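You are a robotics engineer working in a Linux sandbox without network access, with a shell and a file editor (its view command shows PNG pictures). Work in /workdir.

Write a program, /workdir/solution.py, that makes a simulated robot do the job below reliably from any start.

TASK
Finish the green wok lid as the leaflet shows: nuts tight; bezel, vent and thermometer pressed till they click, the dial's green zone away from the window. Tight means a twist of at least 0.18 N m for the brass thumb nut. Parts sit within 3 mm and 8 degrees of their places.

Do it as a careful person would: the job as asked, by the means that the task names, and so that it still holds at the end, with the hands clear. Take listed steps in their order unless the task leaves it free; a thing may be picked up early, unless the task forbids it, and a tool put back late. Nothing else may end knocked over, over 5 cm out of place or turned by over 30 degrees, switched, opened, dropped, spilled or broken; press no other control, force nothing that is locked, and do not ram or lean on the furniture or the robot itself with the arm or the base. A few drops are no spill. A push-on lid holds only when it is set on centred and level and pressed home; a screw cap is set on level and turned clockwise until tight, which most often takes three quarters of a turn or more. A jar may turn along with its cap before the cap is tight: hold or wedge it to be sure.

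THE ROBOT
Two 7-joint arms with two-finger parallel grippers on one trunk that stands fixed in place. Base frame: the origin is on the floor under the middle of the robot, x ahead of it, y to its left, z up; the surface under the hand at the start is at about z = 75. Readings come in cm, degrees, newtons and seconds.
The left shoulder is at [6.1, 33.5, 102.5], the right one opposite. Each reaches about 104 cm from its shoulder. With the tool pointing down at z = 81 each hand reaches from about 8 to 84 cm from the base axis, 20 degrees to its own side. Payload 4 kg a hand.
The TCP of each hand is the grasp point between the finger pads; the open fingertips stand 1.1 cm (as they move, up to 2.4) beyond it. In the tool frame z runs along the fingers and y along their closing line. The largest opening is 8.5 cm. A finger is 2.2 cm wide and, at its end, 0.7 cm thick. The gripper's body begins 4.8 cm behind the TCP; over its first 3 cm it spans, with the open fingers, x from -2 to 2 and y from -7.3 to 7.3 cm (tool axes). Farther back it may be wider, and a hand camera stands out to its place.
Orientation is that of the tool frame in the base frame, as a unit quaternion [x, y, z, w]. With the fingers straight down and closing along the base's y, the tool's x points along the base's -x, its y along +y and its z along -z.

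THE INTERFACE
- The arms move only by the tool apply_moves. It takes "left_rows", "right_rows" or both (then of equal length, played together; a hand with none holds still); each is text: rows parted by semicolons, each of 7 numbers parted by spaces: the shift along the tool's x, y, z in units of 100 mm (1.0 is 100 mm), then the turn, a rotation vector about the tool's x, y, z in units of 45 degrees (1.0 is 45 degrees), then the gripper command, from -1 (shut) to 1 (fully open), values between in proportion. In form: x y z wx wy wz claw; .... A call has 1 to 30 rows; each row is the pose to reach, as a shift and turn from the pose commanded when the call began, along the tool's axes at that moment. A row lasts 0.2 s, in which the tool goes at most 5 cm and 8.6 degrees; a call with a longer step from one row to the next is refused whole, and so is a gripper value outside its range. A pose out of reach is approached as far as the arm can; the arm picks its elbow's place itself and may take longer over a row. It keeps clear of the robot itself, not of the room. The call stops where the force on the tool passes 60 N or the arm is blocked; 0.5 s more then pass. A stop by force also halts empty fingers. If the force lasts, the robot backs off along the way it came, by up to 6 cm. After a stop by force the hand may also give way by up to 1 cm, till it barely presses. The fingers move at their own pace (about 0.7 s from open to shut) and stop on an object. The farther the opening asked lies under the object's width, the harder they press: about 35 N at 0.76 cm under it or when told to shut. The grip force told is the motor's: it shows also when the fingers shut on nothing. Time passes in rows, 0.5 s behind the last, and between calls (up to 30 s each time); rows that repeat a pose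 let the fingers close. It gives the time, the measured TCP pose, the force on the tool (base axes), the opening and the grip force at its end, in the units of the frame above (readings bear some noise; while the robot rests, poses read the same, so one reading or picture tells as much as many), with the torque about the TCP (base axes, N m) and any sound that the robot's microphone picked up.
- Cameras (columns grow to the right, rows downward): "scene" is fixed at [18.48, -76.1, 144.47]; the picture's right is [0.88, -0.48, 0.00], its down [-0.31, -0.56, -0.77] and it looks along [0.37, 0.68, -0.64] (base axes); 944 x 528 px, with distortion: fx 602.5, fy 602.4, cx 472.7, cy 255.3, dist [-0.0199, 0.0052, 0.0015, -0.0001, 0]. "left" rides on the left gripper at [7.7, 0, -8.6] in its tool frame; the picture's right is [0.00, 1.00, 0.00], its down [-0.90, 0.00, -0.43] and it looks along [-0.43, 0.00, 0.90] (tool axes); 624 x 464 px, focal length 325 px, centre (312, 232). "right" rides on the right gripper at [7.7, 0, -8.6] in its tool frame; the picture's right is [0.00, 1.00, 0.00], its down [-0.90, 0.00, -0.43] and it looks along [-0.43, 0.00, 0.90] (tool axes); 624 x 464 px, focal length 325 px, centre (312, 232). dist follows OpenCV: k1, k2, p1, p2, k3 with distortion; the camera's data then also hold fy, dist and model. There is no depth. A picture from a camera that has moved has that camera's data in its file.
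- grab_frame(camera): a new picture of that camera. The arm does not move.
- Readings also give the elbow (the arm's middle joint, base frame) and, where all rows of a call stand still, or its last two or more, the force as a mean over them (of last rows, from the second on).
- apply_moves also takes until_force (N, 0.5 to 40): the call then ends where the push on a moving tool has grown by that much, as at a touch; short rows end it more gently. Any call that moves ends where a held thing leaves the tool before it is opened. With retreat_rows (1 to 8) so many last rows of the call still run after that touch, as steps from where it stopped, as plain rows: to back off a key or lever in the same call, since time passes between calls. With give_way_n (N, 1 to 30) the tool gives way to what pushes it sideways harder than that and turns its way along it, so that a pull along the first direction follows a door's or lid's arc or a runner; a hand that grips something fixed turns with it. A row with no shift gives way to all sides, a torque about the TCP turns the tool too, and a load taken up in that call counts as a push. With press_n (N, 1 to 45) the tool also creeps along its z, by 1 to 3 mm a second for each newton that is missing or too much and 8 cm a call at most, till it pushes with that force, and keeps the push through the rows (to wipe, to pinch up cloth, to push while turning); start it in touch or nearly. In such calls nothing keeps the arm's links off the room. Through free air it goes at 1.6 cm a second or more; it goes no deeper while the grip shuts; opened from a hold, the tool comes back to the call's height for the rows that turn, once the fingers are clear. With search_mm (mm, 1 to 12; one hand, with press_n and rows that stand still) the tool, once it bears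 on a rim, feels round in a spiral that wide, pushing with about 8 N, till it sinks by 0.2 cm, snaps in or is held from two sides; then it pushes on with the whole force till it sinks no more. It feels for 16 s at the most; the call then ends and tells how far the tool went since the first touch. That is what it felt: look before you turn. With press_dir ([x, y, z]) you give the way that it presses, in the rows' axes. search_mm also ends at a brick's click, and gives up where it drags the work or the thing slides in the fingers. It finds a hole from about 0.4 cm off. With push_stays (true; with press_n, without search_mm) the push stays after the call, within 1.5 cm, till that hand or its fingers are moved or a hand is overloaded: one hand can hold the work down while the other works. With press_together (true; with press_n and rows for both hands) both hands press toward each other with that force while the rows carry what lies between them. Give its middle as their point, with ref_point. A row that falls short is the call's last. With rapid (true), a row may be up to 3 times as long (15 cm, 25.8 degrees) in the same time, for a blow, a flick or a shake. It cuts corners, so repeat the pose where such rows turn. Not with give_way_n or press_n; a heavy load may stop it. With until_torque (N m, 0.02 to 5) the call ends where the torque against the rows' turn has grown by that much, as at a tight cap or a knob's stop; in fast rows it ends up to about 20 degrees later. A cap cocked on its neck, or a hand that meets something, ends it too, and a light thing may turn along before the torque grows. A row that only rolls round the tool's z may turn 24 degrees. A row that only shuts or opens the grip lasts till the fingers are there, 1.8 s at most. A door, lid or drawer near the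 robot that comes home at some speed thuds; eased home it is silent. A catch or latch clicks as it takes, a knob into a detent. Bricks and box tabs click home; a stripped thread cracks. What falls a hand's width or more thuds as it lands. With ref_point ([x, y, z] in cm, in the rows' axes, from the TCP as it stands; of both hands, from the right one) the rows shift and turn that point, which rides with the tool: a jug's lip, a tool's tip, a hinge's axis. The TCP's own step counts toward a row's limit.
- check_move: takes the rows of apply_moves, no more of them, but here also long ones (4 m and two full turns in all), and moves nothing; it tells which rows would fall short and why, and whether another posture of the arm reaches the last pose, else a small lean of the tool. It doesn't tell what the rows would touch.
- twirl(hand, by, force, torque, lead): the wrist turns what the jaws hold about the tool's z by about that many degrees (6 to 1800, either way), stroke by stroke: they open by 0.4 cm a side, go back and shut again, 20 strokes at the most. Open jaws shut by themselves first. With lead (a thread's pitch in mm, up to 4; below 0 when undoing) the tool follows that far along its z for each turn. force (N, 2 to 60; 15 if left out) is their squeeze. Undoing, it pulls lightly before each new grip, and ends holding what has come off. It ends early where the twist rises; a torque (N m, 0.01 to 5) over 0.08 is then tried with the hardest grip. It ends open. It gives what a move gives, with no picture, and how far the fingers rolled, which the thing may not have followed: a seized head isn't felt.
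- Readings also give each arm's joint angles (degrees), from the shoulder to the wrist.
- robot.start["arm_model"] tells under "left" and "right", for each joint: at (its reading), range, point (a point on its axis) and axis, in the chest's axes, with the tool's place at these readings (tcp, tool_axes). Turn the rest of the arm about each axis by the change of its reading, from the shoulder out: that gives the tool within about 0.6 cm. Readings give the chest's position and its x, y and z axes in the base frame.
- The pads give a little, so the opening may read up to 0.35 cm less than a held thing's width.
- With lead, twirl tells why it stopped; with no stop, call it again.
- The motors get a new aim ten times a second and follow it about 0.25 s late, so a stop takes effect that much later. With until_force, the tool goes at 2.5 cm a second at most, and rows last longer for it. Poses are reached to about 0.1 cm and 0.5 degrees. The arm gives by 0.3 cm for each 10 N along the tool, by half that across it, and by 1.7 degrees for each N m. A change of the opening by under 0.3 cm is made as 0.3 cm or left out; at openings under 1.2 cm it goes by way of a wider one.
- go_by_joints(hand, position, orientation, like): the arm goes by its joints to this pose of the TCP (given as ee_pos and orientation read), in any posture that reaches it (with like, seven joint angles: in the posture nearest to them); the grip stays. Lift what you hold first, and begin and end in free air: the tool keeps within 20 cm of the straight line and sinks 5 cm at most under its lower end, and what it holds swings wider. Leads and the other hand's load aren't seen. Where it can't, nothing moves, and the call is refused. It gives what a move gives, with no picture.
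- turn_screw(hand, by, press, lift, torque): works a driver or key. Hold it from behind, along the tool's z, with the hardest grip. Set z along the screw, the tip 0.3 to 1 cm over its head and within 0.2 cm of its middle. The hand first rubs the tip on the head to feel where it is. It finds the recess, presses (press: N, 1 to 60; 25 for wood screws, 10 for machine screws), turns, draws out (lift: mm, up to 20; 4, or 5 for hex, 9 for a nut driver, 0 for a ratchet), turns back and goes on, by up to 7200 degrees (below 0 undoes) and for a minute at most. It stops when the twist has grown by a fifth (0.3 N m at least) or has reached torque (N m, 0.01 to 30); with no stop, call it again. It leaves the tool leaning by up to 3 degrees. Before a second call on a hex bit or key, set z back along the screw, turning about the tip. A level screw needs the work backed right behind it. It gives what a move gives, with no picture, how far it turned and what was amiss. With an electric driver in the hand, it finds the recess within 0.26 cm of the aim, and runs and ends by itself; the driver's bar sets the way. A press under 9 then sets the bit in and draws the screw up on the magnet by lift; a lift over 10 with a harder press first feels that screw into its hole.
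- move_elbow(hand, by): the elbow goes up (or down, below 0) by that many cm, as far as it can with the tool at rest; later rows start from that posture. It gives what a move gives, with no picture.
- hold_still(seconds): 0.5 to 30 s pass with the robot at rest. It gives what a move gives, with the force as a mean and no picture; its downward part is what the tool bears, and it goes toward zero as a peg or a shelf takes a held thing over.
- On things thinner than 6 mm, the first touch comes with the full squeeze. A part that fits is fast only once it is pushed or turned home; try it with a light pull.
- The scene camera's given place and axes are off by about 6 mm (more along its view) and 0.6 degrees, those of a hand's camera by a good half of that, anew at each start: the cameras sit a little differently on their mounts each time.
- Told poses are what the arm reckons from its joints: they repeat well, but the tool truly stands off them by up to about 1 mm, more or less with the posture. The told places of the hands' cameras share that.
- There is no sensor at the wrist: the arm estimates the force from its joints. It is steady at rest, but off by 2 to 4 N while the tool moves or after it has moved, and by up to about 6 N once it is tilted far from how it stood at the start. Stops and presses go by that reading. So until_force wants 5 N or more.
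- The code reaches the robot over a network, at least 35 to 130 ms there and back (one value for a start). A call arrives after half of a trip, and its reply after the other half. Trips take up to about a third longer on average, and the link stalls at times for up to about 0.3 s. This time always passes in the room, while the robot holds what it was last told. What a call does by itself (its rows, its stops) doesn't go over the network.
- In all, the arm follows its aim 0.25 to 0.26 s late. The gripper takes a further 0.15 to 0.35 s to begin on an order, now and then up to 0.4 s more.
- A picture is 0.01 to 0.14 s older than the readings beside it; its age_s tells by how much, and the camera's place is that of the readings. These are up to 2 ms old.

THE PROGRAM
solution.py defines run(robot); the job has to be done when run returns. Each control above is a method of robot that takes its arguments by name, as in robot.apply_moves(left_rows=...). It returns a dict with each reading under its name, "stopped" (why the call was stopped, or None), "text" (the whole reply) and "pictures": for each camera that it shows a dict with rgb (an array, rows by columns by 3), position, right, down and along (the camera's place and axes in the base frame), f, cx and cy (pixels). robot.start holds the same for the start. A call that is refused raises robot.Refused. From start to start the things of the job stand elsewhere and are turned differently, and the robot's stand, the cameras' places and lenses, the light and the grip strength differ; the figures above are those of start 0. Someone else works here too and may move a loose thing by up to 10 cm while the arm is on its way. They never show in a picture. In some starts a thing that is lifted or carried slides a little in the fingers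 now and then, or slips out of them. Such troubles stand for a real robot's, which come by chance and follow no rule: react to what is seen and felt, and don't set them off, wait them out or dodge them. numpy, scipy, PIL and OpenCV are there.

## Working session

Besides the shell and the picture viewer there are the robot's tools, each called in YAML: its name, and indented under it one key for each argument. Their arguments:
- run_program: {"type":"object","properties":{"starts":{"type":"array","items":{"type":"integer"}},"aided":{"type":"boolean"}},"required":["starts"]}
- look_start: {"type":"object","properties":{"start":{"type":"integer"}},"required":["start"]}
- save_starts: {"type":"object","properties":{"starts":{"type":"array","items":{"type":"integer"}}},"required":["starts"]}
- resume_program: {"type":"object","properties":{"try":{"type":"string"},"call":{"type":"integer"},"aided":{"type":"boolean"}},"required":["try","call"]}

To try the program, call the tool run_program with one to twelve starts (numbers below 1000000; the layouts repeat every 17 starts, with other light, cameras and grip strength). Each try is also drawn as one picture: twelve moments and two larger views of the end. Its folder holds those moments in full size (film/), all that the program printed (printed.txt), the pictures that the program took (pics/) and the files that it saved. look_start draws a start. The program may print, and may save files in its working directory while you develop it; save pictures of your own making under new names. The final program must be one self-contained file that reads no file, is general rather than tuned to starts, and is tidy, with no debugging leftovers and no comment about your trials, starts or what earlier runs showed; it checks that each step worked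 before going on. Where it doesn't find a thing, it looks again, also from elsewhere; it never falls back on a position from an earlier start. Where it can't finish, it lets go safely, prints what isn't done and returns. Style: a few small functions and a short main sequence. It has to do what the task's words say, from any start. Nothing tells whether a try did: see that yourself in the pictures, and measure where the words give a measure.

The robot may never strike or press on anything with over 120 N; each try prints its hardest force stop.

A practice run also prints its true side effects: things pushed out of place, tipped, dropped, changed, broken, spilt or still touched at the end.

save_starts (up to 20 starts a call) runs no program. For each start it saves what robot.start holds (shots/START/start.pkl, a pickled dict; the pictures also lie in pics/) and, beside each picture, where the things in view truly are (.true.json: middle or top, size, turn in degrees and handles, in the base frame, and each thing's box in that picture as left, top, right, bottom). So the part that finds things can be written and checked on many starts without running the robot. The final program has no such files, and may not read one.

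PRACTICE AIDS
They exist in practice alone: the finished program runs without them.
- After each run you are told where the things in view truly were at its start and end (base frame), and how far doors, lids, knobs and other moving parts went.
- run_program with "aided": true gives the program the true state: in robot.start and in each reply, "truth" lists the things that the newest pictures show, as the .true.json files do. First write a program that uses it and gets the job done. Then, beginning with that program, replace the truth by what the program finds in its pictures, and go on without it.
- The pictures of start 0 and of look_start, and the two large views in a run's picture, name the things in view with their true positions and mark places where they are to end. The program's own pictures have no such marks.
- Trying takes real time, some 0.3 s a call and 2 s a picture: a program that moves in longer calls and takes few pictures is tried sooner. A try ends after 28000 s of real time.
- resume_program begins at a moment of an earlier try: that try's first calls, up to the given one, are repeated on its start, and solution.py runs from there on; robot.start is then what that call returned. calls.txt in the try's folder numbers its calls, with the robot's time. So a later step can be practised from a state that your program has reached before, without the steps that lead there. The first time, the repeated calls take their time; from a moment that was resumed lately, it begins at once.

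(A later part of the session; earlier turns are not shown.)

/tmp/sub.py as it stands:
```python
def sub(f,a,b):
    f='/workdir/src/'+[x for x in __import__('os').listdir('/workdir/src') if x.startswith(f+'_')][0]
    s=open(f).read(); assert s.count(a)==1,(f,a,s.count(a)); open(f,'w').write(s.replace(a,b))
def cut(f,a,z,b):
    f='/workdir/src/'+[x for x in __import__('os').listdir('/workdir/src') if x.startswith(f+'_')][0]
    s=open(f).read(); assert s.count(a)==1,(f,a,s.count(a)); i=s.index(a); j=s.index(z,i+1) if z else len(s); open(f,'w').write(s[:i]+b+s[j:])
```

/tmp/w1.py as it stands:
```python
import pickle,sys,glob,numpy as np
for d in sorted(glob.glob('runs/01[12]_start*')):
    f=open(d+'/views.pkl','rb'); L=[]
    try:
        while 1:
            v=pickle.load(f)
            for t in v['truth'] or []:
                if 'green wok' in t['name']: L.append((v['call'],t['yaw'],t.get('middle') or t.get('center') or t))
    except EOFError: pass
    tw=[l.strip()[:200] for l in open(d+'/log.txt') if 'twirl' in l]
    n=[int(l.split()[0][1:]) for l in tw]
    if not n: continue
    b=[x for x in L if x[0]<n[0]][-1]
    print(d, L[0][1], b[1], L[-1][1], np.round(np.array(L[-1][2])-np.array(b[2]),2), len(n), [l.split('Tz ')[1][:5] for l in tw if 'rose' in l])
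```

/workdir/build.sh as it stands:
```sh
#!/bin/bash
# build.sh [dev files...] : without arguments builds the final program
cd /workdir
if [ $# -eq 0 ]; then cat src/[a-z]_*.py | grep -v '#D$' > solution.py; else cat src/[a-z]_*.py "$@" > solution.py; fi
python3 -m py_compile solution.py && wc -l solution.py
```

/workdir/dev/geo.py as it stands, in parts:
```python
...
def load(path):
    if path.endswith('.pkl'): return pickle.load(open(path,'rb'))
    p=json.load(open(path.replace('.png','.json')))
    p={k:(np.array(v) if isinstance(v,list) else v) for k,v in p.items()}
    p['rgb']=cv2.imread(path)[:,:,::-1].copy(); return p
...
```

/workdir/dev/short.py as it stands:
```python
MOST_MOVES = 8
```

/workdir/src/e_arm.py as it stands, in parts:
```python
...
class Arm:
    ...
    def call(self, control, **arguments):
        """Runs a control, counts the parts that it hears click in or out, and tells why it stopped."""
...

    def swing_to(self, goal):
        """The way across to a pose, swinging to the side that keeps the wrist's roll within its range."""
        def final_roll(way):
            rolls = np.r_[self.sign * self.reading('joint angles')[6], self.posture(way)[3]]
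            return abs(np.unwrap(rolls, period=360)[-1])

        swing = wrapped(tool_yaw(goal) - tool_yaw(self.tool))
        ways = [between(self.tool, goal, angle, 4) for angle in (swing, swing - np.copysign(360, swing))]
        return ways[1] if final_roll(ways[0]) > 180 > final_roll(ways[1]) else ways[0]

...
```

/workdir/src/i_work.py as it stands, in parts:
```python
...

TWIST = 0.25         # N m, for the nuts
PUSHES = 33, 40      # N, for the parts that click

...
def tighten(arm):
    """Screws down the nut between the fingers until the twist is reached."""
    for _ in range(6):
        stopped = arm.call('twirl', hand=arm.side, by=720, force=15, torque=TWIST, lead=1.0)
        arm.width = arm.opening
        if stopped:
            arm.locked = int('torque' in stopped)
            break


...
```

```bash
cd /workdir && cat src/g_sight.py src/h_bench.py
```

```text
# ---------------------------------------------------------------- finding things

FAINT, RECOGNISED, SURE = 0.8, 0.9, 1.15    # scores of a find


def ramp(values, none, full):
    return np.clip((values - none) / (full - none), 0, 1)


COLOURS = {
    'orange': lambda light, red, blue: ramp(red + 0.2 * blue, 0.1, 0.2) * ramp(blue, -0.1, -0.25),
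    'red': lambda light, red, blue: ramp(red, 0.3, 0.55) * ramp(blue, -0.3, -0.1),
    'brass': lambda light, red, blue: ramp(blue - 0.4 * np.maximum(light, 0), -0.15, -0.35) * ramp(red + 0.2 * blue, 0.16, 0.08),
    'beech': lambda light, red, blue: ramp(0.6 * light + 3 * red - 0.3 * blue, -0.02, 0.3) * ramp(red, 0.3, 0.2),
    'pine': lambda light, red, blue: ramp(light + 2 * red, -0.15, 0.3) * ramp(red, -0.1, -0.05),
    'glass': lambda light, red, blue: ramp(red, -0.13, -0.2) * ramp(red, -0.5, -0.36) * ramp(light, -0.3, -0.1),
    'white': lambda light, red, blue: ramp(blue, 0.08, 0.18) * ramp(abs(red + 0.13), 0.12, 0.06) * ramp(light, -0.55, -0.25),
    'dial': lambda light, red, blue: ramp(np.maximum(blue, 0.4 * abs(red) * (light > 0.1)), 0.08, 0.18) * ramp(light + np.maximum(red, 0), -0.6, -0.25),
    'black': lambda light, red, blue: ramp(blue - 0.35 * light, 0.22, 0.38) * ramp(abs(red + 0.08), 0.35, 0.2) * ramp(light, 0, -0.2),
    'print': lambda light, red, blue: ramp(np.maximum(blue, -red), 0.08, 0.16),
    'green': lambda light, red, blue: ramp(red, -0.2, -0.4),
}


def level_grid(middle, half, cell):
    """Points on a level plane; rows run along x and columns along y."""
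    xs, ys = [np.arange(-round(h / cell), round(h / cell) + 1) * cell for h in np.broadcast_to(half, 2)]
    return np.stack(np.meshgrid(xs, ys, 0.0, indexing='ij'), axis=-1)[:, :, 0] + middle


def colour_map(view, colour, grid, others=()):
    """At each point: 0.5 where the view shows the colour, -0.5 where it shows another, 0 where it shows nothing."""
    seen = unhidden(grid, view, others)
    likeness = COLOURS[colour](*cv2.split(view.sample(view.tints, view.project(grid))))
    return (likeness - 0.5) * seen, seen


def outline(shape, where, grid, eye):
    """Which points of a grid the shape covers or lies behind, as seen from a point."""
    beyond = (grid + 12 * unit(grid - eye)).reshape(-1, 3)
    return shape.hides(apply(inverse(where), beyond), apply(inverse(where), eye)).reshape(grid.shape[:2])


def contrast(colours, seen, inside, rim=3):
    """For each shift of an outline, how much more of the colour lies inside it than close round it."""
    around = cv2.dilate(inside.astype(np.uint8), cv2.getStructuringElement(cv2.MORPH_ELLIPSE, (2 * rim + 1,) * 2)) > inside

    def mean(mask):
        total, count = [cv2.filter2D(np.float32(image), -1, np.float32(mask), borderType=cv2.BORDER_CONSTANT)
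                        for image in (colours, seen)]
        return total / np.maximum(count, 0.7 * mask.sum() + 1)

    return mean(inside) - mean(around)


def likely_spots(solid, colour, views, ground, headings=(0,), cell=0.25, count=8):
    """The points and headings at which the colour makes a patch like the solid's top, the likeliest first."""
    grid = level_grid([62, 0, 0], (36, 58), cell)
    grid[..., 2] = ground.under(grid)[..., 0] + solid.middle[2]
    colours, seen = np.sum([colour_map(view, colour, grid) for view in views], axis=0)
    patch = level_grid(solid.middle, solid.span + 5 * cell, cell)
    scores = np.array([contrast(colours / np.maximum(seen, 1), seen > 0, outline(solid, pose(axes=turn(UP, angle)), patch, 500 * UP))
                       for angle in headings])
    best, spots = scores.max(axis=0), []
    while len(spots) < count and best.max() > 0.2:
        at = np.unravel_index(best.argmax(), best.shape)
        spots.append((grid[at], headings[scores[:, at[0], at[1]].argmax()]))
        best[np.linalg.norm((grid - grid[at])[..., :2], axis=-1) < solid.span] = 0
    return spots


def nearest_views(views, solid, where, others=(), count=3):
    """The views that show the most of a solid, from near and from above."""
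    points = apply(where, solid.points[::7] + (solid.middle - solid.points[::7]) * 0.1)
    shares = [unhidden(points + 0.5 * UP, view, others).mean() for view in views]
    worth = [share ** 3 / np.sum((view.eye - where[:3, 3]) ** 2) for share, view in zip(shares, views)]
    return [views[i] for i in np.argsort(worth)[::-1][:count] if shares[i] > 0.4 and worth[i] > 0.3 * max(worth)]


class Surroundings:
    """What some views show of a part's colour round a point."""

    def __init__(self, name, point, views, others):
        self.name, self.shape, self.views = name, SHAPES[name], views
        self.cell = np.clip(self.shape.span / 14, 0.1, 0.2)
        self.grid = level_grid(point, np.hypot(self.shape.span, self.shape.height / 2) + 1.7, self.cell)
        self.maps = [colour_map(view, KINDS[name].colour, self.grid, others) for view in views]
        self.offsets = self.grid - point

    def match(self, where, reach=1.2):
        """The part at this pose, moved level by as far as the reach to where its colour fits best."""
        scores = np.mean([contrast(*colours, outline(self.shape, where, self.grid, view.eye))
                          for colours, view in zip(self.maps, self.views)], axis=0)
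        scores[np.linalg.norm(self.offsets, axis=-1) > reach] = -1
        at = np.unravel_index(scores.argmax(), scores.shape)
        return Thing(self.name, shifted(where, self.offsets[at]), scores[at])


def resting(shape, axes, point, ground, overhang=0.45):
    """The pose in which the shape lies with its middle over the point. Its rim may touch what stands beside it."""
    where = pose(point - axes @ shape.middle, axes)
    points = apply(where, shape.points)
    inward = (point - points) * [1, 1, 0]
    points += unit(inward) * np.minimum(np.linalg.norm(inward, axis=1, keepdims=True), overhang)
    return shifted(where, (ground.under(points)[:, 0] - points[:, 2]).max() * UP)


def dial_turned(where, views):
    """The thermometer's pose, turned about its axis so that its y points at the green zone."""
    ring = apply(where, ring_edges([0, 0, SHAPES['thermometer'].height], 1.26, 120)[:, :3])
    tints = np.mean([view.sample(view.tints, view.project(ring)[None])[0] for view in views], axis=0)
    zones = np.zeros((120, 3))
    zones[-10:], zones[:17], zones[17:43], zones[43:70] = (0, 1, 0), (0, 1, 0), (0, -1, -1), (0, -0.5, 1)
    scores = [np.sum(np.roll(zones - zones.mean(axis=0), shift, axis=0) * tints) for shift in range(120)]
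    return where @ pose(axes=turn(UP, 3 * np.argmax(scores)))


def ways_to_lie(shape, where, ground):
    """The pose set down on the ground and, where that is uneven, also tipped as far as it would go."""
    middle, axes = apply(where, shape.middle), where[:3, :3]
    ways = [resting(shape, axes, middle, ground)]
    if np.ptp(ground.under(apply(where, shape.points))[:, 0]) > 0.1:
        tips = [turn(turn(UP, a)[0], by) for a in range(0, 360, 15) for by in range(0, 31, 3)]
        tipped = min((resting(shape, tip @ axes, middle, ground, 0) for tip in tips), key=lambda at: apply(at, shape.middle)[2])
        if angle_between(tipped[:3, 2], axes[:, 2]) > 4:
            ways.append(tipped)
    return ways


def refined(where, near, others, loose=False):
    """The part, fitted from this pose to the edges in the views and scored by edges and colour."""
    if near.name == 'thermometer':
        where = dial_turned(where, near.views)
    scale = max(view.focal / np.linalg.norm(view.eye - where[:3, 3]) for view in near.views)
    reaches = np.maximum(np.array([0.35, 0.25, 0.15, 0.1, 0]) * scale, 2).round()
    spin = 6 if near.shape.long or near.name == 'thermometer' or 35 < tilt(where) < 145 else 0.1
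    slack = [0.4, 0.4, 0.1, 1, 1, spin] if loose else [0.4, 0.4, 0.02, 0.1, 0.1, spin]
    where, met = fit(near.shape, where, near.views, slack, reaches, others=others)
    return Thing(near.name, where, met + near.match(where, 0).score)


def best_reading(name, point, angle, views, ground, others):
    """Of the ways in which a part may be lying at about this point, the one that the views bear out best."""
    shape, kind = SHAPES[name], KINDS[name]
    views = nearest_views(views, shape, pose(point - shape.middle, turn(UP, angle)), others)
    near, found = Surroundings(name, point, views, others), []
    for rest, lift in itertools.product(kind.rests if views else (), (0, STAND_TOP * UP) if name == 'shield' else (0,)):
        angles = angle + np.array([-4, 0, 4]) if shape.long else range(0, 360, 20 if rest % 180 else 360)
        poses = [shifted(resting(shape, turn(UP, a) @ turn([1, 0, 0], rest), point, ground), lift) for a in angles]
        for match in sorted(map(near.match, poses), key=lambda part: -part.score)[:1 if shape.long else 3]:
            for tipped, where in enumerate(ways_to_lie(shape, match.where, ground) if match.score > 0.2 else ()):
                found.append(refined(shifted(where, lift), near, others, tipped))
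                found[-1].score -= 0.05 * bool(rest % 180)
    best = max(found, key=lambda part: part.score, default=Thing(name, pose(point)))
    rival = max((part.score for part in found if abs(tilt(part.where) - tilt(best.where)) > 30), default=0)
    return replace(best, sure=best.score > max(rival + 0.12, SURE))


def find_parts(name, views, ground, others):
    shape = SHAPES[name]
    spots = likely_spots(shape, KINDS[name].colour, views, ground, range(0, 180, 10 if shape.long else 180))
    return [best_reading(name, *spot, views, ground, others) for spot in spots]


def find_patch(name, colour, views, headings):
    """A large thing, placed where its first solid makes the best patch of its colour."""
    spots = likely_spots(SHAPES[name].members[0][0], colour, views, Relief([]), headings, count=1)
    if not spots:
        raise Setback(f'the {name} is not to be seen')
    return Thing(name, pose([*spots[0][0][:2], TABLE], turn(UP, spots[0][1])))


def fitted_all_round(thing, shape, views, step, likely=()):
    """The thing, fitted to the views from the turn about the vertical that suits them best."""
    points = apply(thing.where, shape.members[0][0].points[::5])
    views = sorted(views, key=lambda view: -view.shows(points).mean())[:3]
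    slack = [1, 1, 0.005, 0.02, 0.02, 6]
    tries = [fit(shape, thing.where @ pose(axes=turn(UP, angle)), views[:2], slack, (10, 8, 6, 4)) for angle in range(0, 360, step)]
    fits = [fit(shape, where, views, slack, (6, 5, 4, 3, 2, 2)) for where, _ in sorted(tries, key=lambda found: -found[1])[:5]]
    for guess in *likely, *[where for where, _ in fits]:
        if best_met(fits)[1] < WELL_MET:
            fits.append(fit_from_round_about(shape, guess, views, slack))
    return Thing(thing.name, *best_met(fits), shape)


# ---------------------------------------------------------------- keeping track of the table

LOOKOUTS = [(50, 38, 0), (50, 10, 0), (68, 16, 25), (68, 40, 25)]


class Bench:
    """The arms and what is known of the table: the lid with what is mounted on it, the fixtures and the loose parts."""

    def __init__(self, robot):
        self.arms = [Arm(robot, side) for side in ('left', 'right')]
        self.lid, self.fixtures, self.parts, self.done, self.tours = None, {}, [], [], 0

    @property
    def holder(self):
        return next((arm for arm in self.arms if arm.load), None)

    @property
    def wanted(self):
        return [step.name for step in STEPS if step not in self.done]

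    @property
    def assembly(self):
        return Group(*SHAPES['lid'].members, *[(SHAPES[step.name], (*step.spot, step.seat)) for step in self.done])

    @property
    def flat_lid(self):
        return pose([*self.lid.where[:2, 3], TABLE], turn(UP, heading(self.lid.where[:3, 0])))

    @property
    def ground(self):
        return Relief([self.lid, self.fixtures['board']])

    def things(self, but=None):
        return [thing for thing in (self.lid, *self.fixtures.values(), *self.parts) if thing and thing is not but]

    def relief(self, but=None):
        return Relief(self.things(but))

    def tick_off(self, step):
        self.done.append(step)
        self.lid.shape = self.assembly
        self.parts = [part for part in self.parts if distance(part.where, step.on(self.lid)) > 1]

    def go(self, arm, tool):
        """Takes one arm to a pose, once the other is out of its way."""
        relief = self.relief()
        for other in self.arms:
            if other is not arm:
                other.park(relief)
        arm.travel(tool, relief)

    def park(self):
        for arm in self.arms:
            try:
                arm.park(self.relief())
            except Setback:
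                arm.unwind()

    def tour(self):
        """Pictures of the whole table, each time from other places than the last."""
        back, inward = np.array([(0, 0), (3, -6), (4, 7)][self.tours % 3])
        self.tours += 1
        views = []
        for arm, (x, y, pitch) in itertools.product(self.arms, LOOKOUTS):
            arm.width = arm.width if arm.load else FULL_OPENING
            self.go(arm, pose([x - back, (y - inward) * arm.sign, TABLE + 26], tool_axes(180, pitch)))
            views.append(arm.look())
        return views

    def survey(self):
        """Finds everything afresh."""
        views = self.tour()
        lid = fitted_all_round(find_patch('lid', 'green', views, (0,)), self.assembly, views, 10, [self.flat_lid] if self.lid else [])
        board = fitted_all_round(find_patch('board', 'pine', views, range(0, 180, 10)), SHAPES['board'], views, 180)
        note('survey lid %.2f' % lid.score, fmt(lid.where), 'board %.2f' % board.score, fmt(board.where))  #D
        if lid.score < BARELY_MET:
            raise Setback('the lid is not made out')
        self.lid, self.parts = lid, []
        self.fixtures.update(board=board, leaflet=find_patch('leaflet', 'print', views, range(-10, 11, 2)))
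        wanted, ground = self.wanted, self.ground
        if self.holder:
            wanted.remove(self.holder.load.name)
        found = [part for name in dict.fromkeys(wanted) for part in find_parts(name, views, ground, self.things())]
        for part in sorted(found, key=lambda part: -part.score):
            alike = [Thing(step.name, step.on(lid)) for step in self.done if KINDS[step.name].colour == KINDS[part.name].colour]
            taken = any(other.covers(part.middle) or part.covers(other.middle) for other in self.parts)
            taken |= any(mounted.covers(part.middle) for mounted in alike)
            if part.score > FAINT: note('   ', part.name, '%.2f' % part.score, fmt(part.where), 'sure' * bool(part.sure), 'x' * bool(taken or part.name not in wanted))  #D
            if part.score > FAINT and part.name in wanted and not taken:
                wanted.remove(part.name)
                self.parts.append(part)
                if part.name == 'shield' and part.score > SURE and part.where[2, 3] > TABLE + 1:
                    self.fixtures.setdefault('stand', Thing('stand', part.where))

    def views_of(self, point):
        """Two close pictures of a point, from different sides."""
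        aims = itertools.product(range(0, 360, 15), (-25, 0, 25))
        tools = np.array([pose(point, tool_axes(*aim)) @ pose([0.5, 0, -8.5]) for aim in aims])
        lifts = np.maximum(self.relief().lift_needed(tools, hand_points(FULL_OPENING))[:, -1], 0)
        tools[:, 2, 3] += lifts
        rays = (tools @ MOUNT)[:, :3, 2]
        costs = np.array([arm.strain(tools) + lifts + distance(arm.tool, tools[0]) / 100 for arm in self.arms])
        costs = costs[:, :, None] + costs[:, None] + np.abs(angle_between(rays[:, None], rays) - 65) / 8
        index, *pair = np.unravel_index(costs.argmin(), costs.shape)
        if not np.isfinite(costs.min()):
            raise Setback('it is out of reach')
        arm, views = self.arms[index], []
        arm.width = FULL_OPENING
        for tool in tools[pair]:
            self.go(arm, tool)
            views.append(arm.look())
        return views

    def scrutinise(self, part):
        """Makes sure from nearby where a part is and how it lies."""
        views = self.views_of(part.middle)
        self.parts.remove(part)
        seen = best_reading(part.name, part.middle, heading(part.where[:3, 0]), views, self.ground, self.things())
        note('scrutinised', part.name, '%.2f' % seen.score, fmt(seen.where), 'tilt %.0f' % tilt(seen.where), seen.sure)  #D
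        if seen.score < RECOGNISED:
            raise Setback(f'the {part.name} is not where it seemed to be')
        self.parts.append(replace(seen, sure=True))

    def follow_lid(self, views, others=()):
        """Measures the lid again, since it slides a little under the work."""
        where, met = fit_from_round_about(self.lid.shape, self.flat_lid, views, [0.4, 0.4, 0.15, 0.2, 0.2, 1.5], others)
        note('lid met %.2f' % met, fmt(where))  #D
        if met < BARELY_MET:
            raise Setback('the lid is not where it was')
        self.lid.where = where
```

```bash
cd /workdir && python3 - <<'E'
import pickle,glob,numpy as np
f=open('runs/012_start0/views.pkl','rb'); v=pickle.load(f); print([t for t in v['truth'] if 'wok' in t['name']])
E
sed -i "s/t.get('middle') or t.get('center') or t/[x for k,x in t.items() if isinstance(x,list) and len(x)==3][0]/" /tmp/w1.py; python3 /tmp/w1.py; grep -h "twirl.*rose" runs/01[12]_start*/log.txt | sed 's/.*rolled: //' | cut -d' ' -f1 | tr '\n' ' '
```

```text
[{'name': 'green wok lid', 'centre': [67.8, -6.0, 80.5], 'size': [27.7, 27.7, 11.0], 'yaw': -88.0, 'tilt': 0, 'foot_top_z': [75.0, 86.0]}]
runs/011_start1 -89.0 -89.0 -89.0 [-0.1  0.   0. ] 5 ['-0.11']
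runs/011_start12 -2.0 0.0 -1.0 [-0.2  0.   0. ] 8 ['0.08 ', '0.01 ']
runs/011_start13 -90.0 -90.0 -89.0 [-0.1 -0.2  0. ] 8 ['-0.03', '-0.04']
runs/011_start14 -90.0 -90.0 -90.0 [-0.2 -0.1  0. ] 8 ['-0.18', '-0.03']
runs/011_start16 -95.0 -95.0 -96.0 [-0.1 -0.2  0. ] 8 ['-0.02', '0.18 ']
runs/011_start6 -174.0 -174.0 -174.0 [0. 0. 0.] 8 ['0.08 ', '-0.04']
runs/011_start7 92.0 92.0 91.0 [-0.1  0.2  0. ] 8 ['-0.27', '0.01 ']
runs/011_start8 -90.0 -90.0 -89.0 [-0.2  0.5  0. ] 7 ['-0.09', '-0.02']
runs/012_start0 -88.0 -88.0 -89.0 [-0.2  0.8  0. ] 8 ['-0.02', '0.04 ']
runs/012_start1 -89.0 -90.0 -89.0 [-0.4  0.4  0. ] 7 ['-0.12', '-0.05']
runs/012_start10 180.0 179.0 179.0 [-0.6  0.2  0. ] 8 ['-0.10', '-0.09']
runs/012_start11 -89.0 -89.0 -91.0 [0.5 0.4 0. ] 8 ['-0.07', '-0.02']
runs/012_start14 -90.0 -90.0 -91.0 [0. 0. 0.] 8 ['-0.08', '-0.02']
runs/012_start15 -87.0 -87.0 -89.0 [0.1 0.  0. ] 7 ['-0.01', '0.10 ']
runs/012_start2 -85.0 -85.0 -86.0 [-0.1  0.   0. ] 8 ['0.11 ', '0.03 ']
runs/012_start4 -84.0 -84.0 -81.0 [0.4 0.1 0. ] 8 ['0.08 ', '0.09 ']
runs/012_start5 -92.0 -92.0 -91.0 [0.2 0.1 0. ] 8 ['0.05 ', '-0.40']
runs/012_start7 92.0 92.0 89.0 [ 0.  -0.4  0. ] 7 ['-0.29', '-0.10']
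runs/012_start9 -94.0 -94.0 -94.0 [ 0.  -0.2  0. ] 8 ['-0.20', '-0.16']
12.0 27.0 12.0 180.0 103.0 173.0 11.0 2.0 12.0 92.0 2.0 11.0 2.0 681.0 243.0 11.0 11.0 22.0 688.0 11.0 11.0 11.0 31.0 17.0 12.0 2.0 687.0 17.0 31.0 22.0 31.0 12.0 11.0 691.0 88.0 11.0 12.0 
```

```bash
cd /workdir && cat > /tmp/e1.py <<'E'
exec(open('/tmp/sub.py').read())
sub('i', "TWIST = 0.25         # N m, for the nuts\nPUSHES = 33, 40      # N, for the parts that click", "TWISTS = 0.22, 0.28    # N m, for the nuts\nPUSHES = 33, 40        # N, for the parts that click")
sub('i', '''    """Screws down the nut between the fingers until the twist is reached."""
    for _ in range(6):
        stopped = arm.call('twirl', hand=arm.side, by=720, force=15, torque=TWIST, lead=1.0)
        arm.width = arm.opening
        if stopped:
            arm.locked = int('torque' in stopped)
            break
''', '''    """Screws down the nut between the fingers. The hardest twist is a short one, lest the lid turn along."""
    for _ in range(6):
        stopped = arm.twirl(720, TWISTS[0])
        if stopped:
            arm.locked = int('torque' in stopped)
            break
    if arm.locked > 0:
        arm.twirl(20, TWISTS[1])
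''')
sub('e', '''    def swing_to(self, goal):''', '''    def twirl(self, by, torque):
        """Screws on what is between the fingers, and ends with them open. Tells why it stopped."""
        stopped = self.call('twirl', hand=self.side, by=by, force=15, torque=torque, lead=1.0)
        self.width = self.opening
        return stopped

    def swing_to(self, goal):''')
E
python3 /tmp/e1.py && ./build.sh dev/short.py dev/head.py
```

```text
1613 solution.py
```

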